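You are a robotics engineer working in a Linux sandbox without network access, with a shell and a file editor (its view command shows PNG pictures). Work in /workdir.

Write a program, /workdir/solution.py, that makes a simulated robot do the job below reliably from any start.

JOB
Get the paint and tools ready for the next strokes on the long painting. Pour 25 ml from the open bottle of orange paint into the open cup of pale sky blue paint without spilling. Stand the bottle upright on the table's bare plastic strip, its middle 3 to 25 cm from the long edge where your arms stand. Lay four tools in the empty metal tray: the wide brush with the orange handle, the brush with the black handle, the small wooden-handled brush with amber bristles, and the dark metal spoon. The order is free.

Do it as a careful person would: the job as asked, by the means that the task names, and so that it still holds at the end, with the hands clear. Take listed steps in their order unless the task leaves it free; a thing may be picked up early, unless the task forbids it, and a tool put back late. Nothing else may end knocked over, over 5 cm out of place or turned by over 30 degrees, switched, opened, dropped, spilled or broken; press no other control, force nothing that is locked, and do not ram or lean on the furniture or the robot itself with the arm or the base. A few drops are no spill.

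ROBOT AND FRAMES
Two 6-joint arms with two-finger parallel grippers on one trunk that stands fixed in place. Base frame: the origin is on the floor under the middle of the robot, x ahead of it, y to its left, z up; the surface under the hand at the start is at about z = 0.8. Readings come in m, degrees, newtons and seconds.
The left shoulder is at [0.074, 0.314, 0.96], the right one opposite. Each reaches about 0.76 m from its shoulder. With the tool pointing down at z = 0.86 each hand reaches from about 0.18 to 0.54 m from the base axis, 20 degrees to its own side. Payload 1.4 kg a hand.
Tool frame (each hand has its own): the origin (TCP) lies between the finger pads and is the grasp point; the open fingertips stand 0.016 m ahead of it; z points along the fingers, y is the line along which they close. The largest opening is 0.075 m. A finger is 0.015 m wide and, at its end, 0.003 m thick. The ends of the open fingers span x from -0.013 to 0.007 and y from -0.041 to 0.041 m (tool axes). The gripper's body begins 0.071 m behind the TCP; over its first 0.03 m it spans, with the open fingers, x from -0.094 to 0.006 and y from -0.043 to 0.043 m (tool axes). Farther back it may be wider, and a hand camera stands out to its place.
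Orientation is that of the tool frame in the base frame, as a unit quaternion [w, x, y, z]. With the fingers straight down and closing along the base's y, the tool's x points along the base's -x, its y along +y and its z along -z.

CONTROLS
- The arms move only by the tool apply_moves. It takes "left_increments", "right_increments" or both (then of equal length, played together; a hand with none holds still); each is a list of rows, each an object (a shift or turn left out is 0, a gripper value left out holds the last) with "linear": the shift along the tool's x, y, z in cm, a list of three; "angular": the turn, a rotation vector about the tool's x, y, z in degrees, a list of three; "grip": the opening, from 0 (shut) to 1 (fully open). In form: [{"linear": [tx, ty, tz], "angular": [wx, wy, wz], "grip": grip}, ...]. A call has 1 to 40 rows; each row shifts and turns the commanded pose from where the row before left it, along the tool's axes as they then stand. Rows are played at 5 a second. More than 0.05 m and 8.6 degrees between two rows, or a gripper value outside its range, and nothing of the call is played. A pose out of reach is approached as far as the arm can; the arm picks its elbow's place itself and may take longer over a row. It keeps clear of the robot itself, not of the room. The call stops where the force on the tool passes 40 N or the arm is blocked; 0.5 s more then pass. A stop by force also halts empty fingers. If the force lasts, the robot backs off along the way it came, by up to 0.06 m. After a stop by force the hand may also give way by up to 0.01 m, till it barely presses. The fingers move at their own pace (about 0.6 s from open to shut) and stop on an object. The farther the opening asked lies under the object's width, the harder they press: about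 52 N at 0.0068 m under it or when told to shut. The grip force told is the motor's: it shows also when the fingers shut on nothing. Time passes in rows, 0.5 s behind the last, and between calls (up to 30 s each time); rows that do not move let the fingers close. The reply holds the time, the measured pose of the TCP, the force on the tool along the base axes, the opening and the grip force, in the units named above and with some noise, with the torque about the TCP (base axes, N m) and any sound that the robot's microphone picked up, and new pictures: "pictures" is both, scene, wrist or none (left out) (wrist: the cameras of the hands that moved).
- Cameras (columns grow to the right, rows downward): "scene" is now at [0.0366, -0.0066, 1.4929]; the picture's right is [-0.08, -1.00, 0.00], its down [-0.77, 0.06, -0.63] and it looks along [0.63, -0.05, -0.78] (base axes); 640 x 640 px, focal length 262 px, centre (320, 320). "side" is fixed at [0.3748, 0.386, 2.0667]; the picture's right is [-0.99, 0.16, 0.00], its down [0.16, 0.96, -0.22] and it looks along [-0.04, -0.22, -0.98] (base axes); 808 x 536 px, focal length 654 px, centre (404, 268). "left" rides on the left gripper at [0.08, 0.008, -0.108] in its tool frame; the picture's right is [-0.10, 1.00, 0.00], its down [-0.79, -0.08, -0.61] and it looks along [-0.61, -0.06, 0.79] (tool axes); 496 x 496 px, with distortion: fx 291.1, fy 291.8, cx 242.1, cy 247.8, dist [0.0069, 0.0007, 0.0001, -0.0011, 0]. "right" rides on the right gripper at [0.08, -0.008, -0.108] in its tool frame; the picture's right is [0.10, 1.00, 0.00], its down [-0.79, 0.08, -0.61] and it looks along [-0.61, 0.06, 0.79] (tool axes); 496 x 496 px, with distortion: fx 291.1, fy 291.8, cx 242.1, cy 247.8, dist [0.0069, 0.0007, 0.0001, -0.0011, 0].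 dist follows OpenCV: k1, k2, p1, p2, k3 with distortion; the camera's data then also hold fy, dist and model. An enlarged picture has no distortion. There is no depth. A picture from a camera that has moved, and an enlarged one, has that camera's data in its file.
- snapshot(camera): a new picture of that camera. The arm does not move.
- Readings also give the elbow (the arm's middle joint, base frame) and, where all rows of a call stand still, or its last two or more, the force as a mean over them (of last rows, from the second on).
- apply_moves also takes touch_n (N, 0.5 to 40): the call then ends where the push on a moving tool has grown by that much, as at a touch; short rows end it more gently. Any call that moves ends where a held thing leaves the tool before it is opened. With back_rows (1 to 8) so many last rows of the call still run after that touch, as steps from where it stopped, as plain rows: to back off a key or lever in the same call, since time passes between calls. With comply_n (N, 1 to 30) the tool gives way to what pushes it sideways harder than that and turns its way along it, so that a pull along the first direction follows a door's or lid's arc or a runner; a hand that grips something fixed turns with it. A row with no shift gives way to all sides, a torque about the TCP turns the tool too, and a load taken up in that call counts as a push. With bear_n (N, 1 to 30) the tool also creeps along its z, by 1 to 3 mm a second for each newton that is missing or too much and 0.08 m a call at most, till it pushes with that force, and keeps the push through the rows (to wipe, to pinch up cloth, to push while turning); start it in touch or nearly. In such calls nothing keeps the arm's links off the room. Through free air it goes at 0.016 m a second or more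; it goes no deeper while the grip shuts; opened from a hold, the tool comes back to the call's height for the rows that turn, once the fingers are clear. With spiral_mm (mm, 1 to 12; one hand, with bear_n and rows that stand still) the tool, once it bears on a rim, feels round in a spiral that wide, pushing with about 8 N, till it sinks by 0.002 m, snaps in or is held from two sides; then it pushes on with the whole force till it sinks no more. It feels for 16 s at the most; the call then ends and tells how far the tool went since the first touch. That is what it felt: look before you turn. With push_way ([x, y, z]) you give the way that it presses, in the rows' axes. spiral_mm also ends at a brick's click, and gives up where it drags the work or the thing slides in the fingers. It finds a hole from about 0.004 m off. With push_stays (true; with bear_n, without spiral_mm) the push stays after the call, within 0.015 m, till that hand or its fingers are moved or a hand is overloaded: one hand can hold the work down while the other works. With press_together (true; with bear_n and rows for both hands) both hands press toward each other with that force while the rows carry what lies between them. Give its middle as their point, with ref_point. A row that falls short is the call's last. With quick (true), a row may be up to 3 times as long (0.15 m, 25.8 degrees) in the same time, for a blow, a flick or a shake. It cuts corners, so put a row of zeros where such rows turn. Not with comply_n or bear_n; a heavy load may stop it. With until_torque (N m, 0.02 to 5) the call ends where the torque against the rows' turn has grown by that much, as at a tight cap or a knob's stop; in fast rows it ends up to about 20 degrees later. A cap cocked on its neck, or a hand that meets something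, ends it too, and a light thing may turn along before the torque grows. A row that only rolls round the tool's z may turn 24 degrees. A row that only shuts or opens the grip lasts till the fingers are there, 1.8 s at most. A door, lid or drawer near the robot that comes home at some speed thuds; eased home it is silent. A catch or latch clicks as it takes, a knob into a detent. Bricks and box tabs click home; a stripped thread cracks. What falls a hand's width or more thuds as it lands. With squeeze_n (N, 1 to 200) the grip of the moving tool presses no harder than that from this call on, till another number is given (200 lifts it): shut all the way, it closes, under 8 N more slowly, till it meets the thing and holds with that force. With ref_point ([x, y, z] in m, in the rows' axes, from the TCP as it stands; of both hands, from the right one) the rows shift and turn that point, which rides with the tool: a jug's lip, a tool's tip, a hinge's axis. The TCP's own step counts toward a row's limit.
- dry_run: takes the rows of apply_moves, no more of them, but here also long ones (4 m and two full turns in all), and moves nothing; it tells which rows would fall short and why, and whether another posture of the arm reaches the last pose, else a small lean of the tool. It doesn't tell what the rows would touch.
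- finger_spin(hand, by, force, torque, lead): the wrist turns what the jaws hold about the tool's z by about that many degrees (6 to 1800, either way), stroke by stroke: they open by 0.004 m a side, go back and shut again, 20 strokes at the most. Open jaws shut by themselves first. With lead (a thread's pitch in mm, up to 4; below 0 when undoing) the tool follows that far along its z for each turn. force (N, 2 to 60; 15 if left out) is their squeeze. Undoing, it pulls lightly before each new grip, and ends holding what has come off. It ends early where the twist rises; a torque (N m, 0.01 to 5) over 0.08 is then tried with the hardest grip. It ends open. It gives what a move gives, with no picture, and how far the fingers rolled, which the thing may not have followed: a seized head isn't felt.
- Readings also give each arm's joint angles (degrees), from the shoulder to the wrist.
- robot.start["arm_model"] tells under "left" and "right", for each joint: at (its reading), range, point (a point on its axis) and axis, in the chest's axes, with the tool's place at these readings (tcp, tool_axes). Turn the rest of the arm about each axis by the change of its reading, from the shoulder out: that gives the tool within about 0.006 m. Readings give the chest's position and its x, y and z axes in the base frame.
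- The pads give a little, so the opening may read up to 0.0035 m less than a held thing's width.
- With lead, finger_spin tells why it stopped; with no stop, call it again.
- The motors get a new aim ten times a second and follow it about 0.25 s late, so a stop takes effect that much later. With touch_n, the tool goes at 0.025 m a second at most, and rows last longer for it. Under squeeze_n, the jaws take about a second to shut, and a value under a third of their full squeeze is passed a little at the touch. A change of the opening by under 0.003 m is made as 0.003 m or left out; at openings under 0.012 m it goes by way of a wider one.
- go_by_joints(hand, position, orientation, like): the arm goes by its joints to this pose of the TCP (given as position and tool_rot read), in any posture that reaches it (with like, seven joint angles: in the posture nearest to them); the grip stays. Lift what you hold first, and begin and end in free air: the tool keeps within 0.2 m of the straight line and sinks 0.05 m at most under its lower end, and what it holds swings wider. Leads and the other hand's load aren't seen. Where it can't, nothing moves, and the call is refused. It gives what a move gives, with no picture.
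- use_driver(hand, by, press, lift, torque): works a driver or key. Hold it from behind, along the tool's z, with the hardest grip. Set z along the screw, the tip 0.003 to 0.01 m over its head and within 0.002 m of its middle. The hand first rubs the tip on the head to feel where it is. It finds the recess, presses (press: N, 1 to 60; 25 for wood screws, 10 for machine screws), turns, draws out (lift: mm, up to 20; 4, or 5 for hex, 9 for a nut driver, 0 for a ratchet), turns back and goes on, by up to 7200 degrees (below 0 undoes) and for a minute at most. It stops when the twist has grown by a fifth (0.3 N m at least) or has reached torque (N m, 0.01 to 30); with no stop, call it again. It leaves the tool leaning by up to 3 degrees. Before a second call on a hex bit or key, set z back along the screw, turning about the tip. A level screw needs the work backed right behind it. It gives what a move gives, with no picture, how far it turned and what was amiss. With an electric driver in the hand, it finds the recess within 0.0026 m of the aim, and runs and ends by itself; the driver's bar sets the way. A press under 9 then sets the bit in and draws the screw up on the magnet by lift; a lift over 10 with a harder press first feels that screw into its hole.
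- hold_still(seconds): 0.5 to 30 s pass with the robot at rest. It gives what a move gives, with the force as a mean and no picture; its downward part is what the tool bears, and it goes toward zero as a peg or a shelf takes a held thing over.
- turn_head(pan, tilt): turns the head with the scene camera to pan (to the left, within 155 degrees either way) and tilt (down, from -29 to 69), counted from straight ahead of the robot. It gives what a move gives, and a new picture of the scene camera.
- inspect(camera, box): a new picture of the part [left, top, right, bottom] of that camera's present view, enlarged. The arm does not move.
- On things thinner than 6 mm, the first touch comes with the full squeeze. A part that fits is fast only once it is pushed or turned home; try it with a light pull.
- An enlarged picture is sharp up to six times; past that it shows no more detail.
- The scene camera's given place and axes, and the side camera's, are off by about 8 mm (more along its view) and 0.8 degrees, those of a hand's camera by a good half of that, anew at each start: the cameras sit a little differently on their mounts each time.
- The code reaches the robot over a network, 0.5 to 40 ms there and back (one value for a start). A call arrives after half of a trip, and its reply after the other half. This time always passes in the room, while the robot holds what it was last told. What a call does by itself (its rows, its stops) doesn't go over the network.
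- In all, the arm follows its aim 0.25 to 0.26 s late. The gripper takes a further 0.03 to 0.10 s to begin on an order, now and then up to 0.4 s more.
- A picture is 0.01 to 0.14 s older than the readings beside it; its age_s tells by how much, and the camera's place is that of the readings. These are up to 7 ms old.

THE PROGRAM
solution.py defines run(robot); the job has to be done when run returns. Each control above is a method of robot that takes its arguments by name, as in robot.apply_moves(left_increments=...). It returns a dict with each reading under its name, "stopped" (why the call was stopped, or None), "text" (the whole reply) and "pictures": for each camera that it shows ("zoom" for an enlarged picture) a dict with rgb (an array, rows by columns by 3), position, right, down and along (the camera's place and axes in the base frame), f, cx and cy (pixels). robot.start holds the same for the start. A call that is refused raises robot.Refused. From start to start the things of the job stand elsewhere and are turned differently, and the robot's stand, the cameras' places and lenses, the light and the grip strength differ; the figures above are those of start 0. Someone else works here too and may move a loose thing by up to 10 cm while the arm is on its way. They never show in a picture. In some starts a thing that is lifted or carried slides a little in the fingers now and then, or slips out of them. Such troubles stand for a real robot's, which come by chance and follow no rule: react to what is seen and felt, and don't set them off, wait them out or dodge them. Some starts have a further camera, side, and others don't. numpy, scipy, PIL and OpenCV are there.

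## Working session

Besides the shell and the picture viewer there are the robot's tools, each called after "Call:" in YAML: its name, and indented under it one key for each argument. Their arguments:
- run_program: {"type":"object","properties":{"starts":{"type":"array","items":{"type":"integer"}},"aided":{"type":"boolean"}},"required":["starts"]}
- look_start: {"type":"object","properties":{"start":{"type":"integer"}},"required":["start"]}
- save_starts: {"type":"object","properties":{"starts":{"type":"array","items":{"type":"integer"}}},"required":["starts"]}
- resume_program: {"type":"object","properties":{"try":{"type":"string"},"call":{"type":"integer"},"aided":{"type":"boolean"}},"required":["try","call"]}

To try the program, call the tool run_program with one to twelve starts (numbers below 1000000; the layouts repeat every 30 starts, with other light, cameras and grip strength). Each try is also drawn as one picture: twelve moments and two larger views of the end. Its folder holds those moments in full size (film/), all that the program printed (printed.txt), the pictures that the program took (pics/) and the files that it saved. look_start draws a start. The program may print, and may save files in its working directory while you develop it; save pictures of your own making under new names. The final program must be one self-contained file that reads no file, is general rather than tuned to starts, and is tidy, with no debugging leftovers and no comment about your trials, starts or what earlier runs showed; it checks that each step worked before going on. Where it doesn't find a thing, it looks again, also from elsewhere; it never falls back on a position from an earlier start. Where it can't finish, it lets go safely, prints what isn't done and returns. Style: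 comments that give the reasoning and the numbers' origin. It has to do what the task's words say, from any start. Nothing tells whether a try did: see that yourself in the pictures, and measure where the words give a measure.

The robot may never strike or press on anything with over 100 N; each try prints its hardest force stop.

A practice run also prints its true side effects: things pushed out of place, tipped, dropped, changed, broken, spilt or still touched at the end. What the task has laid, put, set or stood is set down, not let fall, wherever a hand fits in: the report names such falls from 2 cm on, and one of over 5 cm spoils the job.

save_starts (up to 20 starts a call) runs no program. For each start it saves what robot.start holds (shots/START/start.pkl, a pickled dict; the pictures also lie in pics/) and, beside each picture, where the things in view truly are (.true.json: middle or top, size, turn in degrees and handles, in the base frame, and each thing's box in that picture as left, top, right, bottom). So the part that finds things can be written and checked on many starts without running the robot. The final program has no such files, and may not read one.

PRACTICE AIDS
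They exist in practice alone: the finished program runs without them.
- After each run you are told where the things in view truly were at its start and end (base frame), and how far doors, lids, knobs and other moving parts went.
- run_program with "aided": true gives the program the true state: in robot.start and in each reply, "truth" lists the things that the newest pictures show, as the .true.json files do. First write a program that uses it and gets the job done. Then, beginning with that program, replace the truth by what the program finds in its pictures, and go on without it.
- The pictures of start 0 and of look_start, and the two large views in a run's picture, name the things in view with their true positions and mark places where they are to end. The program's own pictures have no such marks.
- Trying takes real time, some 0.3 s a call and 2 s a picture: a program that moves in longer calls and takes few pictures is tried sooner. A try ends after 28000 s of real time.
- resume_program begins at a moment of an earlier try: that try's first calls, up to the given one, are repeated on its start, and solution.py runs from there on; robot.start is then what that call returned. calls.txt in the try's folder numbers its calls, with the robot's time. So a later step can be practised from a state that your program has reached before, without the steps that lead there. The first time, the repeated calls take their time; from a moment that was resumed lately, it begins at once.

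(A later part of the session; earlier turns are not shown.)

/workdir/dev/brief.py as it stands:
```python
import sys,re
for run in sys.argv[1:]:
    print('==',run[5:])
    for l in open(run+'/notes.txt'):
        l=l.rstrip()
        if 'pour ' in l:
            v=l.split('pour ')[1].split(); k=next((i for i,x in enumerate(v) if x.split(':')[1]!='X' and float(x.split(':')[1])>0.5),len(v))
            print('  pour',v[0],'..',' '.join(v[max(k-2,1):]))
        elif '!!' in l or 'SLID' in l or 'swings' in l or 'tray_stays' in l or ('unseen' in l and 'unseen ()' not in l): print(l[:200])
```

Call:
run_program:
  starts: [27,48,38,40,41,42,43,44]
  aided: true

```text
start 27: the program ran to its end; ended at 387 s after 438 calls; force stops 0; side effects: none; picture: runs/027_start27/film.png
truly, at the start (base frame, m): orange squeeze bottle middle [0.467, 0.433, 0.879], turned 131.0 degrees; sky blue paint cup middle [0.583, 0.278, 0.847], turned -2.0 degrees; bare front strip top [0.46, 0.131, 0.8], turned -90.0 degrees; wide orange brush middle [0.436, 0.176, 0.809], turned -171.0 degrees; metal drip tray middle [0.475, -0.08, 0.811], turned 0.0 degrees; black mop brush middle [0.471, 0.086, 0.81], turned 0.0 degrees; small amber brush middle [0.417, -0.306, 0.804], turned -128.0 degrees; old spoon middle [0.429, 0.285, 0.803], turned 16.0 degrees; orange nozzle tip middle [0.45, 0.55, 0.851], turned -90.0 degrees; orange nozzle cap middle [0.45, 0.55, 0.826], turned -90.0 degrees; sky blue cup lid middle [0.53, 0.65, 0.803], turned -90.0 degrees; canvas riser middle [0.78, -0.142, 0.83], turned -76.0 degrees
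truly, at the end (base frame, m): orange squeeze bottle middle [0.442, 0.317, 0.879], turned 106.0 degrees; sky blue paint cup middle [0.583, 0.278, 0.847], turned -2.0 degrees; bare front strip top [0.46, 0.131, 0.8], turned -90.0 degrees; wide orange brush middle [0.477, -0.066, 0.814], turned 175.0 degrees; metal drip tray middle [0.475, -0.081, 0.811], turned 0.0 degrees; black mop brush middle [0.47, -0.109, 0.814], turned 1.0 degrees; small amber brush middle [0.433, -0.145, 0.808], turned -179.0 degrees; old spoon middle [0.438, -0.016, 0.807], turned -11.0 degrees; orange nozzle cap middle [0.45, 0.55, 0.826], turned -90.0 degrees; sky blue cup lid middle [0.53, 0.65, 0.803], turned -90.0 degrees
truly, parts that move: teal nozzle tip turns from 0 (shut) to 130 (open) degrees: -0 at the start, -0 to -0 on the way, -0 at the end
the wide brush needs a second look
Poured 23.5 ml.

start 48: the program ran to its end; ended at 375 s after 418 calls; force stops 0; side effects: none; picture: runs/027_start48/film.png
truly, at the start (base frame, m): orange squeeze bottle middle [0.425, 0.273, 0.879], turned 87.0 degrees; sky blue paint cup middle [0.594, 0.293, 0.847], turned 91.0 degrees; bare front strip top [0.46, 0.031, 0.8], turned -90.0 degrees; wide orange brush middle [0.449, 0.049, 0.809], turned 4.0 degrees; metal drip tray middle [0.475, -0.18, 0.811], turned 0.0 degrees; black mop brush middle [0.443, -0.034, 0.81], turned -180.0 degrees; small amber brush middle [0.523, -0.384, 0.804], turned 158.0 degrees; old spoon middle [0.407, 0.163, 0.803], turned 9.0 degrees; orange nozzle cap middle [0.45, 0.45, 0.826], turned -90.0 degrees; sky blue cup lid middle [0.53, 0.55, 0.803], turned -90.0 degrees; canvas riser middle [0.78, -0.242, 0.83], turned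 -76.0 degrees; aqua cup lid middle [0.723, 0.563, 0.886], turned 10.0 degrees; aqua paint cup middle [0.723, 0.563, 0.843], turned 10.0 degrees
truly, at the end (base frame, m): orange squeeze bottle middle [0.444, 0.021, 0.879], turned 29.0 degrees; sky blue paint cup middle [0.594, 0.293, 0.847], turned 91.0 degrees; bare front strip top [0.46, 0.031, 0.8], turned -90.0 degrees; wide orange brush middle [0.479, -0.16, 0.813], turned -2.0 degrees; metal drip tray middle [0.475, -0.182, 0.811], turned 0.0 degrees; black mop brush middle [0.462, -0.21, 0.814], turned 178.0 degrees; small amber brush middle [0.449, -0.243, 0.808], turned 179.0 degrees; old spoon middle [0.434, -0.126, 0.807], turned -5.0 degrees; orange nozzle cap middle [0.45, 0.45, 0.826], turned -90.0 degrees; sky blue cup lid middle [0.53, 0.55, 0.803], turned -90.0 degrees
truly, parts that move: spray trigger turns from 0 (shut) to 20 (open) degrees: -0 at the start, -0 to -0 on the way, -0 at the end
Poured 25.4 ml.

start 38: the program ran to its end; ended at 395 s after 431 calls; force stops 0; side effects: none; picture: runs/027_start38/film.png
truly, at the start (base frame, m): orange squeeze bottle middle [0.415, 0.385, 0.879], turned 165.0 degrees; sky blue paint cup middle [0.482, 0.217, 0.847], turned 94.0 degrees; bare front strip top [0.41, 0.081, 0.8], turned -90.0 degrees; wide orange brush middle [0.421, 0.115, 0.809], turned 0.0 degrees; metal drip tray middle [0.409, -0.148, 0.811], turned 165.0 degrees; black mop brush middle [0.421, 0.036, 0.81], turned 0.0 degrees; small amber brush middle [0.5, -0.385, 0.804], turned -119.0 degrees; old spoon middle [0.36, 0.241, 0.803], turned -114.0 degrees; orange nozzle cap middle [0.4, 0.5, 0.826], turned -90.0 degrees; sky blue cup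 lid middle [0.48, 0.6, 0.803], turned -90.0 degrees; canvas riser middle [0.73, -0.192, 0.83], turned -76.0 degrees; aqua cup lid middle [0.673, 0.613, 0.886], turned 10.0 degrees; aqua paint cup middle [0.673, 0.613, 0.843], turned 10.0 degrees; viridian cup lid middle [0.719, 0.532, 0.898], turned -50.0 degrees; viridian paint cup middle [0.719, 0.531, 0.849], turned -50.0 degrees
truly, at the end (base frame, m): orange squeeze bottle middle [0.41, 0.047, 0.879], turned 149.0 degrees; sky blue paint cup middle [0.482, 0.217, 0.847], turned 94.0 degrees; bare front strip top [0.41, 0.081, 0.8], turned -90.0 degrees; wide orange brush middle [0.411, -0.139, 0.813], turned -17.0 degrees; metal drip tray middle [0.411, -0.147, 0.811], turned 164.0 degrees; black mop brush middle [0.392, -0.175, 0.814], turned -18.0 degrees; small amber brush middle [0.364, -0.199, 0.808], turned 161.0 degrees; old spoon middle [0.373, -0.082, 0.807], turned 175.0 degrees; orange nozzle cap middle [0.4, 0.5, 0.826], turned -90.0 degrees; sky blue cup lid middle [0.48, 0.6, 0.803], turned -90.0 degrees
truly, parts that move: spray trigger turns from 0 (shut) to 20 (open) degrees: -0 at the start, -0 to -0 on the way, -0 at the end
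the wide brush needs a second look
left hand: left hand out of reach, approached as far as the arm can
left hand: left hand out of reach, approached as far as the arm can
Poured 27.5 ml.

start 40: the program ran to its end; ended at 401 s after 361 calls; force stops 0; side effects: none; picture: runs/027_start40/film.png
truly, at the start (base frame, m): orange squeeze bottle middle [0.535, 0.343, 0.879], turned 76.0 degrees; sky blue paint cup middle [0.514, 0.222, 0.847], turned 21.0 degrees; bare front strip top [0.46, 0.081, 0.8], turned -90.0 degrees; wide orange brush middle [0.471, 0.115, 0.809], turned 0.0 degrees; metal drip tray middle [0.475, -0.13, 0.811], turned 0.0 degrees; black mop brush middle [0.471, 0.036, 0.81], turned 0.0 degrees; small amber brush middle [0.416, -0.377, 0.804], turned 151.0 degrees; old spoon middle [0.412, 0.315, 0.803], turned 104.0 degrees; orange nozzle tip middle [0.45, 0.5, 0.851], turned -90.0 degrees; orange nozzle cap middle [0.45, 0.5, 0.826], turned -90.0 degrees; sky blue cup lid middle [0.53, 0.6, 0.803], turned -90.0 degrees; canvas riser middle [0.78, -0.192, 0.83], turned -76.0 degrees; aqua cup lid middle [0.723, 0.613, 0.886], turned 10.0 degrees; aqua paint cup middle [0.723, 0.613, 0.843], turned 10.0 degrees
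truly, at the end (base frame, m): orange squeeze bottle middle [0.446, 0.08, 0.879], turned 51.0 degrees; sky blue paint cup middle [0.514, 0.222, 0.847], turned 21.0 degrees; bare front strip top [0.46, 0.081, 0.8], turned -90.0 degrees; wide orange brush middle [0.483, -0.116, 0.813], turned -1.0 degrees; metal drip tray middle [0.476, -0.133, 0.811], turned 0.0 degrees; black mop brush middle [0.471, -0.163, 0.814], turned -3.0 degrees; small amber brush middle [0.436, -0.202, 0.808], turned 177.0 degrees; old spoon middle [0.412, 0.315, 0.803], turned 104.0 degrees; orange nozzle cap middle [0.45, 0.5, 0.826], turned -90.0 degrees; sky blue cup lid middle [0.53, 0.6, 0.803], turned -90.0 degrees
truly, parts that move: teal nozzle tip turns from 0 (shut) to 130 (open) degrees: -0 at the start, -0 to -0 on the way, -0 at the end
the spoon isn't where it was
the spoon isn't where it was
the spoon isn't where it was
the spoon isn't where it was
the spoon isn't where it was
the spoon isn't where it was
Poured 23.2 ml.
Not done: the spoon isn't in the tray.

start 41: the program ran to its end; ended at 368 s after 401 calls; force stops 0; side effects: none; picture: runs/027_start41/film.png
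truly, at the start (base frame, m): orange squeeze bottle middle [0.374, 0.452, 0.879], turned 95.0 degrees; sky blue paint cup middle [0.47, 0.26, 0.847], turned -90.0 degrees; bare front strip top [0.36, 0.131, 0.8], turned -90.0 degrees; wide orange brush middle [0.371, 0.165, 0.809], turned 0.0 degrees; metal drip tray middle [0.375, -0.08, 0.811], turned 0.0 degrees; black mop brush middle [0.354, 0.083, 0.81], turned 3.0 degrees; small amber brush middle [0.431, -0.34, 0.804], turned 74.0 degrees; old spoon middle [0.306, 0.361, 0.803], turned 16.0 degrees; orange nozzle tip middle [0.35, 0.55, 0.851], turned -90.0 degrees; orange nozzle cap middle [0.35, 0.55, 0.826], turned -90.0 degrees; sky blue cup lid middle [0.43, 0.65, 0.803], turned -90.0 degrees; canvas riser middle [0.68, -0.142, 0.83], turned -76.0 degrees; aqua cup lid middle [0.623, 0.663, 0.886], turned 10.0 degrees; aqua paint cup middle [0.623, 0.663, 0.843], turned 10.0 degrees; spray trigger middle [0.806, -0.36, 0.956], turned to -0.0 degrees (shut 0.0, open 20.0); viridian cup lid middle [0.669, 0.582, 0.898], turned -50.0 degrees
truly, at the end (base frame, m): orange squeeze bottle middle [0.379, 0.106, 0.879], turned 28.0 degrees; sky blue paint cup middle [0.47, 0.26, 0.847], turned -90.0 degrees; bare front strip top [0.36, 0.131, 0.8], turned -90.0 degrees; wide orange brush middle [0.381, -0.072, 0.814], turned -2.0 degrees; metal drip tray middle [0.377, -0.093, 0.811], turned 1.0 degrees; black mop brush middle [0.364, -0.121, 0.814], turned -2.0 degrees; small amber brush middle [0.339, -0.165, 0.808], turned -178.0 degrees; old spoon middle [0.338, -0.027, 0.807], turned 4.0 degrees; orange nozzle cap middle [0.35, 0.55, 0.826], turned -90.0 degrees; sky blue cup lid middle [0.43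, 0.65, 0.803], turned -90.0 degrees
truly, parts that move: spray trigger turns from 0 (shut) to 20 (open) degrees: -0 at the start, -0 to -0 on the way, -0 at the end; teal nozzle tip turns from 0 (shut) to 130 (open) degrees: -0 at the start, -0 to -0 on the way, -0 at the end
the wide brush needs a second look
Poured 23.8 ml.

start 42: the program ran to its end; ended at 333 s after 390 calls; force stops 0; side effects: none; picture: runs/027_start42/film.png
truly, at the start (base frame, m): orange squeeze bottle middle [0.376, 0.402, 0.879], turned 66.0 degrees; sky blue paint cup middle [0.47, 0.26, 0.847], turned -90.0 degrees; bare front strip top [0.36, 0.131, 0.8], turned -90.0 degrees; wide orange brush middle [0.371, 0.165, 0.809], turned 0.0 degrees; metal drip tray middle [0.375, -0.08, 0.811], turned 0.0 degrees; black mop brush middle [0.371, 0.086, 0.81], turned 0.0 degrees; small amber brush middle [0.272, -0.286, 0.804], turned -129.0 degrees; old spoon middle [0.261, 0.3, 0.803], turned 89.0 degrees; orange nozzle cap middle [0.35, 0.55, 0.826], turned -90.0 degrees; canvas riser middle [0.68, -0.142, 0.83], turned -76.0 degrees; sky blue cup lid middle [0.43, 0.65, 0.803], turned -90.0 degrees; viridian paint cup middle [0.669, 0.581, 0.849], turned -50.0 degrees; spray trigger middle [0.806, -0.36, 0.956], turned to -0.0 degrees (shut 0.0, open 20.0); spray bottle middle [0.822, -0.332, 0.877], turned 60.0 degrees; aqua paint cup middle [0.623, 0.663, 0.843], turned 10.0 degrees; spray head middle [0.818, -0.339, 0.903], turned 60.0 degrees
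truly, at the end (base frame, m): orange squeeze bottle middle [0.344, 0.119, 0.879], turned 9.0 degrees; sky blue paint cup middle [0.47, 0.26, 0.847], turned -90.0 degrees; bare front strip top [0.36, 0.131, 0.8], turned -90.0 degrees; wide orange brush middle [0.377, -0.069, 0.813], turned 3.0 degrees; metal drip tray middle [0.376, -0.088, 0.811], turned 2.0 degrees; black mop brush middle [0.366, -0.114, 0.814], turned 0.0 degrees; small amber brush middle [0.342, -0.157, 0.808], turned 180.0 degrees; old spoon middle [0.331, -0.023, 0.807], turned 3.0 degrees; orange nozzle cap middle [0.35, 0.55, 0.826], turned -90.0 degrees; sky blue cup lid middle [0.43, 0.65, 0.803], turned -90.0 degrees
truly, parts that move: spray trigger turns from 0 (shut) to 20 (open) degrees: -0 at the start, -0 to -0 on the way, -0 at the end; teal nozzle tip turns from 0 (shut) to 130 (open) degrees: -0 at the start, -0 to -0 on the way, -0 at the end
left hand: left hand out of reach, approached as far as the arm can
left hand: left hand out of reach, approached as far as the arm can
Poured 25.0 ml.

start 43: the program ran to its end; ended at 459 s after 432 calls; force stops 0; side effects: none; picture: runs/027_start43/film.png
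truly, at the start (base frame, m): orange squeeze bottle middle [0.479, 0.34, 0.879], turned -155.0 degrees; sky blue paint cup middle [0.52, 0.21, 0.847], turned -90.0 degrees; bare front strip top [0.41, 0.081, 0.8], turned -90.0 degrees; wide orange brush middle [0.429, 0.103, 0.809], turned 175.0 degrees; metal drip tray middle [0.425, -0.13, 0.811], turned 0.0 degrees; black mop brush middle [0.395, 0.024, 0.81], turned -178.0 degrees; small amber brush middle [0.461, -0.363, 0.804], turned 26.0 degrees; old spoon middle [0.347, 0.289, 0.803], turned 72.0 degrees; orange nozzle tip middle [0.4, 0.5, 0.851], turned -90.0 degrees; orange nozzle cap middle [0.4, 0.5, 0.826], turned -90.0 degrees; sky blue cup lid middle [0.48, 0.6, 0.803], turned -90.0 degrees; canvas riser middle [0.73, -0.192, 0.83], turned -76.0 degrees; aqua cup lid middle [0.673, 0.613, 0.886], turned 10.0 degrees; aqua paint cup middle [0.673, 0.613, 0.843], turned 10.0 degrees; viridian cup lid middle [0.719, 0.532, 0.898], turned -50.0 degrees; viridian paint cup middle [0.719, 0.531, 0.849], turned -50.0 degrees
truly, at the end (base frame, m): orange squeeze bottle middle [0.393, 0.316, 0.879], turned -91.0 degrees; sky blue paint cup middle [0.52, 0.21, 0.847], turned -90.0 degrees; bare front strip top [0.41, 0.081, 0.8], turned -90.0 degrees; wide orange brush middle [0.422, -0.108, 0.813], turned 177.0 degrees; metal drip tray middle [0.425, -0.131, 0.811], turned 0.0 degrees; black mop brush middle [0.403, -0.16, 0.814], turned -179.0 degrees; small amber brush middle [0.442, -0.2, 0.808], turned 1.0 degrees; old spoon middle [0.467, -0.065, 0.807], turned 176.0 degrees; orange nozzle tip middle [0.4, 0.5, 0.851], turned -90.0 degrees; orange nozzle cap middle [0.4, 0.5, 0.826], turned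 -90.0 degrees; sky blue cup lid middle [0.48, 0.6, 0.803], turned -90.0 degrees
truly, parts that move: spray trigger turns from 0 (shut) to 20 (open) degrees: -0 at the start, -0 to -0 on the way, -0 at the end; teal nozzle tip turns from 0 (shut) to 130 (open) degrees: -0 at the start, -0 to -0 on the way, -0 at the end
the held bottle doesn't show
Poured 25.0 ml.

start 44: the program ran to its end; ended at 392 s after 411 calls; force stops 0; side effects: none; picture: runs/027_start44/film.png
truly, at the start (base frame, m): orange squeeze bottle middle [0.505, 0.387, 0.879], turned 9.0 degrees; sky blue paint cup middle [0.52, 0.21, 0.847], turned -90.0 degrees; bare front strip top [0.41, 0.081, 0.8], turned -90.0 degrees; wide orange brush middle [0.461, 0.132, 0.809], turned -180.0 degrees; metal drip tray middle [0.428, -0.15, 0.811], turned 180.0 degrees; black mop brush middle [0.421, 0.036, 0.81], turned 0.0 degrees; small amber brush middle [0.439, -0.307, 0.804], turned 180.0 degrees; old spoon middle [0.338, 0.252, 0.803], turned 139.0 degrees; orange nozzle cap middle [0.4, 0.5, 0.826], turned -90.0 degrees; sky blue cup lid middle [0.48, 0.6, 0.803], turned -90.0 degrees; canvas riser middle [0.73, -0.192, 0.83], turned -76.0 degrees; aqua cup lid middle [0.673, 0.613, 0.886], turned 10.0 degrees; aqua paint cup middle [0.673, 0.613, 0.843], turned 10.0 degrees; viridian cup lid middle [0.719, 0.532, 0.898], turned -50.0 degrees; viridian paint cup middle [0.719, 0.531, 0.849], turned -50.0 degrees
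truly, at the end (base frame, m): orange squeeze bottle middle [0.385, 0.047, 0.879], turned -36.0 degrees; sky blue paint cup middle [0.52, 0.21, 0.847], turned -90.0 degrees; bare front strip top [0.41, 0.081, 0.8], turned -90.0 degrees; wide orange brush middle [0.431, -0.141, 0.813], turned -176.0 degrees; metal drip tray middle [0.431, -0.156, 0.811], turned -180.0 degrees; black mop brush middle [0.443, -0.194, 0.814], turned 3.0 degrees; small amber brush middle [0.394, -0.222, 0.808], turned 180.0 degrees; old spoon middle [0.383, -0.096, 0.807], turned -180.0 degrees; orange nozzle cap middle [0.4, 0.5, 0.826], turned -90.0 degrees; sky blue cup lid middle [0.48, 0.6, 0.803], turned -90.0 degrees
truly, parts that move: spray trigger turns from 0 (shut) to 20 (open) degrees: -0 at the start, -0 to -0 on the way, -0 at the end; teal nozzle tip turns from 0 (shut) to 130 (open) degrees: -0 at the start, -0 to -0 on the way, -0 at the end
the black brush needs a second look
Poured 23.6 ml.
```

```bash
cd /workdir; wc -l src/*.py; python3 dev/brief.py runs/027_* | head -120
```

```text
  102 src/a_geom.py
  102 src/b_hand.py
   90 src/c_view.py
  278 src/d_things.py
  132 src/dd_gauge.py
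  262 src/e_plan.py
  164 src/f_bench.py
  115 src/g_tools.py
  225 src/h_bottle.py
   64 src/i_run.py
 1534 total
== 027_start27
  22.1 #12   !! confirm the wide brush needs a second look
  22.1 #12   !! take the wide brush needs a second look
 275.6 #247   SLID 57.235 TRUE [0.569, 0.358, 0.962] y40.0 t42 54
 278.6 #256   SLID 52.823 TRUE [0.568, 0.366, 0.965] y37.0 t49 54.000
  pour 54.0:-2.6 .. 81.6:-1.1 82.2:0.0 82.8:1.1 83.4:3.3 83.6:6.7 83.3:10.1 82.8:11.2 82.3:14.3 81.8:15.4 81.7:17.3 81.4:18.8 81.2:19.6 81.1:20.0 81.2:20.4 81.5:20.8 81.9:21.5 82.1:22.3 82.2:23.1
  pour 67.2:23.5 .. 67.2:23.5 67.2:23.5
 337.3 #412   SLID 43.120 TRUE [0.435, 0.321, 0.911] y106.0 t6 40
 384.5 #434   swings 1 1 12 12 13 16 16 15 16 15 16 16 15 16 14 14 14 14 14 14 14 14 13 13 14 14 14 14 14 15 16 16 16 15 15 15 15 15 14 14 14 15 16 15 15 26 25
== 027_start38
  21.4 #12   !! confirm the wide brush needs a second look
  21.4 #12   !! take the wide brush needs a second look
 240.9 #215   !! take left hand: left hand out of reach, approached as far as the arm can
 240.9 #215   !! run left hand: left hand out of reach, approached as far as the arm can
  pour 54.0:-2.6 .. 81.0:-0.8 81.6:0.0 82.2:3.0 82.5:5.7 82.3:7.6 81.8:10.3 81.3:12.6 80.9:13.8 80.6:15.0 80.5:16.1 80.7:16.9 81.0:17.7 81.2:18.5 81.5:19.2 81.7:20.0 81.9:21.2 81.9:22.0 81.8:22.0 81.9:22.8 82.1:23.6
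  pour 67.1:27.5 .. 67.1:27.5 67.1:27.5
 390.8 #427   swings 0 1 0 0 -0 -0 0 0 0 -0 0 0 -2 -1 -1 -1 -0 -0 -0 -1 -1 -1 -1 -1 -1 -1 -1 -0 1 0 0 0 1 -1 0 1 1 3
== 027_start40
 170.0 #152   !! confirm the spoon isn't where it was
 170.0 #152   !! take the spoon isn't where it was
 187.1 #158   !! confirm the spoon isn't where it was
 187.1 #158   !! take the spoon isn't where it was
 204.2 #164   !! confirm the spoon isn't where it was
 204.2 #164   !! take the spoon isn't where it was
 220.8 #170   !! confirm the spoon isn't where it was
 220.8 #170   !! take the spoon isn't where it was
 237.4 #176   !! confirm the spoon isn't where it was
 237.4 #176   !! take the spoon isn't where it was
 254.2 #182   !! confirm the spoon isn't where it was
 254.2 #182   !! take the spoon isn't where it was
  pour 54.0:-2.3 .. 72.6:-1.1 73.2:0.0 73.8:1.9 74.3:3.0 74.5:5.3 74.4:6.5 74.4:8.4 74.2:10.3 74.1:11.9 74.0:12.2 74.1:12.6 74.5:14.2 74.9:15.4 75.1:15.4 75.5:16.1 76.0:17.3 76.4:19.3 76.3:20.4 76.0:21.6
  pour 61.0:23.2 .. 61.0:23.2 61.0:24.0
 397.5 #357   swings 0 0 0 0 0 0 0 0 0 0 0 0 0 0 0 0 0 0 0 0 0 0 0 0
== 027_start41
  22.6 #13   !! confirm the wide brush needs a second look
  22.6 #13   !! take the wide brush needs a second look
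  pour 54.0:-2.8 .. 81.6:-1.8 82.2:0.0 82.8:1.1 83.4:4.4 83.5:5.9 83.3:9.3 82.8:10.8 82.4:12.7 82.1:13.8 82.1:15.0 82.2:15.7 82.5:17.3 82.7:18.4 82.8:19.2 82.9:19.5 83.1:20.7 83.2:20.7 83.5:22.2 83.5:23.0
  pour 68.5:23.8 .. 68.5:23.8 68.5:23.8
 363.4 #397   swings 0 0 0 0 0 0 0 0 0 0 0 0 0 0 0 0 0 0 0 0 0 0 0 0 0 0 0 0 0 0 0 0 0 0 0 0 0 0 0 -1
== 027_start42
  pour 54.0:-2.6 .. 81.0:-1.5 81.6:0.0 82.2:0.7 82.8:2.2 83.3:4.1 83.4:6.0 83.4:8.6 83.1:11.2 82.7:12.4 82.4:14.3 82.3:15.4 82.4:16.5 82.5:18.4 82.5:19.6 82.3:20.4 82.3:20.8 82.4:21.9 82.5:23.6
  pour 67.5:24.8 .. 67.5:25.0 67.5:25.0
 325.1 #384   !! stand left hand: left hand out of reach, approached as far as the arm can
 325.1 #384   !! run left hand: left hand out of reach, approached as far as the arm can
== 027_start43
 247.7 #215   SLID 81.349 TRUE [0.504, 0.292, 0.937] y154.0 t37 40
 250.8 #219   !! line_up the held bottle doesn't show
 262.0 #222   SLID 74.982 TRUE [0.382, 0.078, 0.883] y-160.0 t14 40
 304.4 #238   !! run the held bottle doesn't show
  pour 54.0:-2.6 .. 76.8:-1.8 77.4:-0.4 78.0:1.1 78.6:3.7 78.8:5.6 78.7:9.0 78.2:10.5 77.8:12.4 77.5:13.1 77.5:13.9 77.8:14.6 78.2:16.2 78.5:16.9 78.8:18.1 78.9:19.6 79.0:20.4 78.9:21.1 78.9:22.7
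  pour 63.9:25.4 .. 63.9:25.0 63.9:25.0
 454.6 #428   swings -12 -6 -6 0 0 0 0 0 0 0 0 0 0 0 0 0 0 0 0 0 0 0 0 0 0 0 0 0 0 0 0 0 -0 0 -0
== 027_start44
  24.4 #12   !! confirm the black brush needs a second look
  24.4 #12   !! take the black brush needs a second look
 268.2 #231   SLID 61.442 TRUE [0.506, 0.275, 0.948] y-62.0 t36 40
  pour 54.0:-2.6 .. 79.8:0.0 80.4:0.4 81.0:2.2 81.5:4.5 81.5:6.4 81.3:9.0 81.0:11.3 80.6:13.0 80.3:15.1 80.1:16.1 80.1:17.4 80.2:18.8 80.2:19.7 80.2:20.5 80.2:20.9 80.4:21.3 80.6:22.6 80.7:23.6
  pour 65.7:23.6 .. 65.7:23.6 65.7:23.6
 341.5 #387   SLID 55.165 TRUE [0.377, 0.06, 0.903] y-36.0 t1 40
 387.9 #407   swings 8 7 7 7 7 7 7 7 6 7 6 7 6 6 6 6 6 6 6 6 6 6 6 6 6 6 6 6 6 6 6 6 6 6 6 14 13
== 027_start48
  pour 54.0:-0.4 .. 78.0:-1.5 78.6:-1.1 79.2:0.8 79.8:1.9 80.3:4.5 80.3:6.4 80.1:9.1 79.6:11.0 79.2:13.7 78.7:15.3 78.4:16.4 78.2:17.6 78.3:18.8 78.3:19.5 78.4:20.3 78.5:20.7 78.6:21.1 78.9:21.5 79.2:21.9 79.4:22.3 79.6:23.1 79.7:23.8
  pour 64.7:25.4 .. 64.7:25.4 64.7:25.4
 370.1 #414   swings -1 -1 -1 -1 -1 -1 -1 -0 -0 -1 -1 -1 -1 -1 -1 -1 -1 -1 -1 -1 -1 -1 -1 -1 -1 -1 -1 -1 -1 -1 -1 -1 -1 0
```

```bash
cd /workdir; cat src/a_geom.py src/b_hand.py src/c_view.py
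```

```text
"""Pours 25 ml of orange paint into the sky blue cup, stands the bottle on the strip and lays four tools in the tray.

The head camera finds the things by their shapes and colours; a hand's own camera then guides that
hand to what it takes.  The left hand pours while the right hand's camera reads the level in the
cup.  After each step the table is looked over again, and what is still undone is planned anew.
"""
import itertools
import math
from collections import Counter, namedtuple

import cv2
import numpy as np
from scipy.optimize import least_squares, minimize
from scipy.spatial.transform import Rotation

# ---------------------------------------------------------------- geometry
TABLE = 0.8                         # height of the table top (task text)
UP = np.array([0.0, 0.0, 1.0])


def rot(axis, deg):
    axis = np.asarray(axis, float)
    return Rotation.from_rotvec(axis / np.linalg.norm(axis) * math.radians(deg)).as_matrix()


def turn_of(R):
    """Rotation vector of R in degrees."""
    return np.degrees(Rotation.from_matrix(R).as_rotvec())


def turned(vector):
    return Rotation.from_rotvec(np.radians(vector)).as_matrix()


def heading(deg):
    return np.array([math.cos(math.radians(deg)), math.sin(math.radians(deg)), 0.0])


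def bearing(v):
    return math.degrees(math.atan2(v[1], v[0]))


def wrap(deg, period=360):
    return (deg + period / 2) % period - period / 2


def at(xy, z):
    return np.array([xy[0], xy[1], z])


def tool_axes(yaw, lean):
    """Fingers closing level; lean 0 points down, lean 90 points along the heading yaw."""
    c, s, e = math.cos(math.radians(lean)), math.sin(math.radians(lean)), heading(yaw)
    return np.column_stack([-c * e - s * UP, heading(yaw + 90), s * e - c * UP])


# ---------------------------------------------------------------- the arm
# Link lengths and ranges are those of robot.start["arm_model"].  Joints here:
# swing, shoulder, elbow (0 = stretched), wrist pitch, wrist swing, roll.
UPPER, FORE, WRIST, SHOULDER = 0.264, 0.2523, 0.074, 0.02
OPEN = 0.075                        # the fingers' largest opening
WRIST_TO_TCP = np.array([0.0437, 0.0, 0.1666])
LOW = np.array([-148, -88, 0, -74.2, -88, -118])
HIGH = np.array([148, 118, 154, 101.7, 88, 118])      # the elbow bends on to 161, but then the arm meets the trunk


def arm_base(side):
    return np.array([0.06, 0.3 * side, 0.96])


def joints_for(p, R, side):
    """Joint angles that give the TCP pose (p, R), or None if it is too far."""
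    d = p - R @ WRIST_TO_TCP - arm_base(side)
    swing = bearing(d)
    e, n, z = heading(swing), heading(swing + 90), R[:, 2]
    pitch = math.atan2(-z[2], z @ e)
    x0 = -e * math.sin(pitch) - UP * math.cos(pitch)
    y0 = n * math.sqrt(max(0.0, 1 - (z @ n) ** 2)) - (e * math.cos(pitch) - UP * math.sin(pitch)) * (z @ n)
    r, h = d @ e - SHOULDER - WRIST * math.cos(pitch), d[2] + WRIST * math.sin(pitch)
    far = math.hypot(r, h)
    if not 0.05 < far < UPPER + FORE:
        return None
    shoulder = math.pi / 2 - math.atan2(h, r) - math.acos((UPPER**2 + far**2 - FORE**2) / (2 * UPPER * far))
    elbow = math.pi - math.acos((UPPER**2 + FORE**2 - far**2) / (2 * UPPER * FORE))
    rest = [shoulder, elbow, pitch + math.pi / 2 - shoulder - elbow,
            math.asin(max(-1.0, min(1.0, z @ n))), math.atan2(R[:, 0] @ y0, R[:, 0] @ x0)]
    return np.array([swing, *np.degrees(rest)])


def pose_for(q, side):
    """The TCP pose at the joint angles q."""
    e, n = heading(q[0]), heading(q[0] + 90)
    shoulder, elbow, wrist, out, roll = np.radians(q[1:])
    pitch = shoulder + elbow + wrist - math.pi / 2
    a = e * math.cos(pitch) - UP * math.sin(pitch)
    z, y0 = a * math.cos(out) + n * math.sin(out), n * math.cos(out) - a * math.sin(out)
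    x0 = -e * math.sin(pitch) - UP * math.cos(pitch)
    c, s = math.cos(roll), math.sin(roll)
    R = np.column_stack([x0 * c + y0 * s, y0 * c - x0 * s, z])
    r = SHOULDER + UPPER * math.sin(shoulder) + FORE * math.sin(shoulder + elbow)
    h = UPPER * math.cos(shoulder) + FORE * math.cos(shoulder + elbow)
    return arm_base(side) + r * e + h * UP + WRIST * a + R @ WRIST_TO_TCP, R


def straight(start, end, step, turn):
    """Poses on the straight way to end, at most step metres and turn degrees apart."""
    shift, spin = end[0] - start[0], turn_of(end[1] @ start[1].T)
    n = max(1, math.ceil(np.linalg.norm(shift) / step), math.ceil(np.linalg.norm(spin) / turn))
    return [(start[0] + shift * k / n, turned(spin * k / n) @ start[1]) for k in range(1, n + 1)]


class Setback(Exception):
    """A step didn't work out; the job looks again and goes on from what it sees."""


class Hand:
    """One arm.  Its soft joints sag, so each goal is sent with a bias that the readings teach."""

    def __init__(self, robot, name):
        self.robot, self.name, self.side = robot, name, 1 if name == "left" else -1
        self.read(robot.start)
        self.goal = self.sent = (self.p, self.R)
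        self.bias, self.bias_turn = np.zeros(3), np.zeros(3)
        self.way_out = None                   # the pose to go straight back to, while it works close to a thing
        self.offset = np.zeros(3)             # where its own camera finds a thing, less where the head camera does
        self.mount = np.zeros(3), 0.5         # its camera's shift from the stated place, and how sure that is

    def read(self, reply):
        w, x, y, z = reply[self.name + "_tool_rot"]
        self.p, self.R = np.array(reply[self.name + "_position"]), Rotation.from_quat([x, y, z, w]).as_matrix()
        self.width, self.time = reply[self.name + "_grip_width"], reply["time"]

    def comfort(self, p, R, rise):
        """Degrees left to the joints' stops at this pose (in the head camera's places) and so far above it.

        For the stretched elbow it counts the reach that is left, 2 mm as one degree.
        """
        least = 99.0
        for q in (joints_for(p + self.offset + up * UP, R, self.side) for up in (0, rise)):
            if q is None:
                return -99.0
            reach = (UPPER + FORE) * (1 - math.cos(math.radians(q[2] / 2)))
            least = min(least, (q - LOW).min(), (HIGH - q).min(), reach / 0.002)
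        return least

    def play(self, goals, opening=None, **options):
        """One row for each goal.  A stop by force, a thing that slips out or a pose out of reach is a Setback."""
        rows = []
        for self.goal in goals:
            biased = self.goal[0] + self.bias, turned(self.bias_turn) @ self.goal[1]
            for p, R in straight(self.sent, biased, 0.048, 8.4):      # within the robot's limits for a row
                rows.append({"linear": (100 * self.sent[1].T @ (p - self.sent[0])).tolist(),
                             "angular": turn_of(self.sent[1].T @ R).tolist()})
                if opening is not None:
                    rows[-1]["grip"] = float(np.clip(opening / OPEN, 0, 1))
                self.sent = (p, R)
        for first in range(0, len(rows), 40):
            reply = self.robot.apply_moves(**{self.name + "_increments": rows[first:first + 40]}, **options)
            self.read(reply)
            stopped = reply["stopped"] or next((key for key in reply if "out of reach" in key), None)
            if stopped:                       # the robot now counts from where the tool stands
                self.goal = self.sent = (self.p, self.R)
                self.bias, self.bias_turn = np.zeros(3), np.zeros(3)
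                raise Setback(f"{self.name} hand: {stopped}")

    def move(self, p, R=None, step=0.02, turn=5.0, **options):
        self.play(straight(self.goal, (p, self.goal[1] if R is None else R), step, turn), **options)

    def settle(self, within=0.002):
        """Works off what the readings show of sag and friction."""
        for _ in range(3):
            off, off_turn = self.goal[0] - self.p, turn_of(self.goal[1] @ self.R.T)
            if np.linalg.norm(off) < within and np.linalg.norm(off_turn) < 1.5:
                break
            self.bias = self.bias + 0.85 * np.clip(off, -0.025, 0.025)
            self.bias_turn = self.bias_turn + 0.6 * np.clip(off_turn, -6, 6)
            self.play([self.goal])

    def grip(self, opening, **options):
        self.play([self.goal], opening=opening, **options)

    def touch_down(self, height):
        """Down to about this height, until the readings stop following: the force reading is too rough to feel a touch.

        The arm is softer the farther it reaches.  The lag allowed here is more than its joints'
        friction holds in free air, and presses with some 5 N; most of that is then taken back.
        """
        allowed = 0.004 + 0.045 * math.dist(self.p[:2], arm_base(self.side)[:2])**2
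        self.move(self.goal[0] - 0.01 * UP)
        least = lag = self.p[2] - self.goal[0][2]
        while lag < least + allowed:
            if self.p[2] < height - 0.035:
                raise Setback(f"the {self.name} hand didn't meet the table")
            if lag < least + 0.002:           # still free: keep it over its aim
                self.bias = self.bias + 0.5 * at(self.goal[0] - self.p, 0)
            self.move(self.goal[0] - 0.004 * UP)
            lag = self.p[2] - self.goal[0][2]
            least = min(least + 0.0003, lag)
        self.move(self.goal[0] + (lag - least - 0.004) * UP)

    def back_out(self):
        pose, self.way_out = self.way_out, None
        if pose is not None:
            self.move(*pose, step=0.012)


# ---------------------------------------------------------------- pictures
def tones(rgb):
    """Log brightness, red over green and green over blue: light and colour cast only add to them."""
    mix = np.array([[0.25, 1.5, 0.0], [0.25, -1.5, 1.5], [0.25, 0.0, -1.5]], np.float32)
    return np.log(np.asarray(rgb, np.float32) + 15) @ mix


def read_at(image, u):
    """The image at the pixels u (any shape, last axis column and row), and which of them lie in it."""
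    flat = np.asarray(u, np.float32).reshape(-1, 2)
    padded = np.pad(flat, ((0, -len(flat) % 1024), (0, 0))).reshape(-1, 1024, 2)
    values = cv2.remap(image, padded, None, cv2.INTER_LINEAR, borderMode=cv2.BORDER_REPLICATE)
    values = values.reshape(-1, *image.shape[2:])[:len(flat)].reshape(*np.shape(u)[:-1], *image.shape[2:])
    return values, ((u >= 0) & (u <= np.array(image.shape[1::-1]) - 1)).all(-1)


def corners(low, high):
    return np.array([[x, y, z] for x in (low[0], high[0]) for y in (low[1], high[1]) for z in (low[2], high[2])])


def grid(*axes):
    return np.stack(np.meshgrid(*axes, indexing="ij"), -1)


def climb(score, start, steps):
    """The local maximum of score near start, and its height."""
    start = np.asarray(start, float)
    simplex = np.vstack([np.zeros(len(start)), np.eye(len(start))])
    best = minimize(lambda x: -score(start + x * steps), simplex[0], method="Nelder-Mead",
                    options={"initial_simplex": simplex, "xatol": 0.02, "fatol": 1e-4, "maxfev": 500})
    return start + best.x * steps, -float(best.fun)


class View:
    """A picture with its camera.  The hand lenses distort by under a pixel, which is left out."""

    def __init__(self, picture):
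        self.rgb = np.ascontiguousarray(picture["rgb"])
        self.eye = np.array(picture["position"], float)
        self.axes = np.array([picture["right"], picture["down"], picture["along"]], float)
        self.f, self.centre = float(picture["f"]), np.array([picture["cx"], picture["cy"]], float)
        self.tones = cv2.GaussianBlur(tones(self.rgb), (0, 0), 0.8)
        self.free = np.ones(self.rgb.shape[:2], np.float32)

    def pixel(self, points):
        d = (np.asarray(points) - self.eye) @ self.axes.T
        return self.centre + self.f * d[..., :2] / np.maximum(d[..., 2:], 1e-3)

    def hide(self, points, margin=12):
        """Leave out the part of the picture that a convex body covers."""
        hull = cv2.convexHull(np.clip(self.pixel(points), -2000, 2000).astype(np.int32))
        cv2.fillConvexPoly(self.free, hull, 0)
        cv2.polylines(self.free, [hull], True, 0, 2 * margin)

    def read(self, points):
        """The tones seen at these points, and a weight that is 0 where they are out of sight."""
        u = self.pixel(points)
        values, inside = read_at(self.tones, u)
        return values, inside * read_at(self.free, u)[0]

    def box(self, points):
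        """The part of the picture that holds these points."""
        u, (h, w) = self.pixel(points), self.rgb.shape[:2]
        low, high = np.clip(u.min(0), 0, [w - 24, h - 24]), np.clip(u.max(0), 24, [w, h])
        return [int(v) for v in (*low, *np.maximum(high, low + 24))]


class Mosaic:
    """Several enlarged parts of one camera's view, read like one picture."""

    def __init__(self, views):
        self.views, self.eye = views, views[0].eye

    def read(self, points):
        values, seen = np.zeros(points.shape, np.float32), np.zeros(points.shape[:-1], np.float32)
        for view in self.views:
            todo = seen == 0
            if todo.any():
                values[todo], seen[todo] = view.read(points[todo])
        return values, seen


def from_above(view, z):
    """The tones on a level plane, rows along XS and columns along YS; unseen cells get the usual tone."""
    fine = [np.repeat(axis, 2) + np.tile([-CELL / 4, CELL / 4], len(axis)) for axis in (XS, YS)]
    values, seen = view.read(grid(*fine, [z])[:, :, 0])
    values[seen < 1] = np.median(values[seen == 1], axis=0)
    return cv2.resize(cv2.GaussianBlur(values, (0, 0), 0.7), (len(YS), len(XS)), interpolation=cv2.INTER_AREA)
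```

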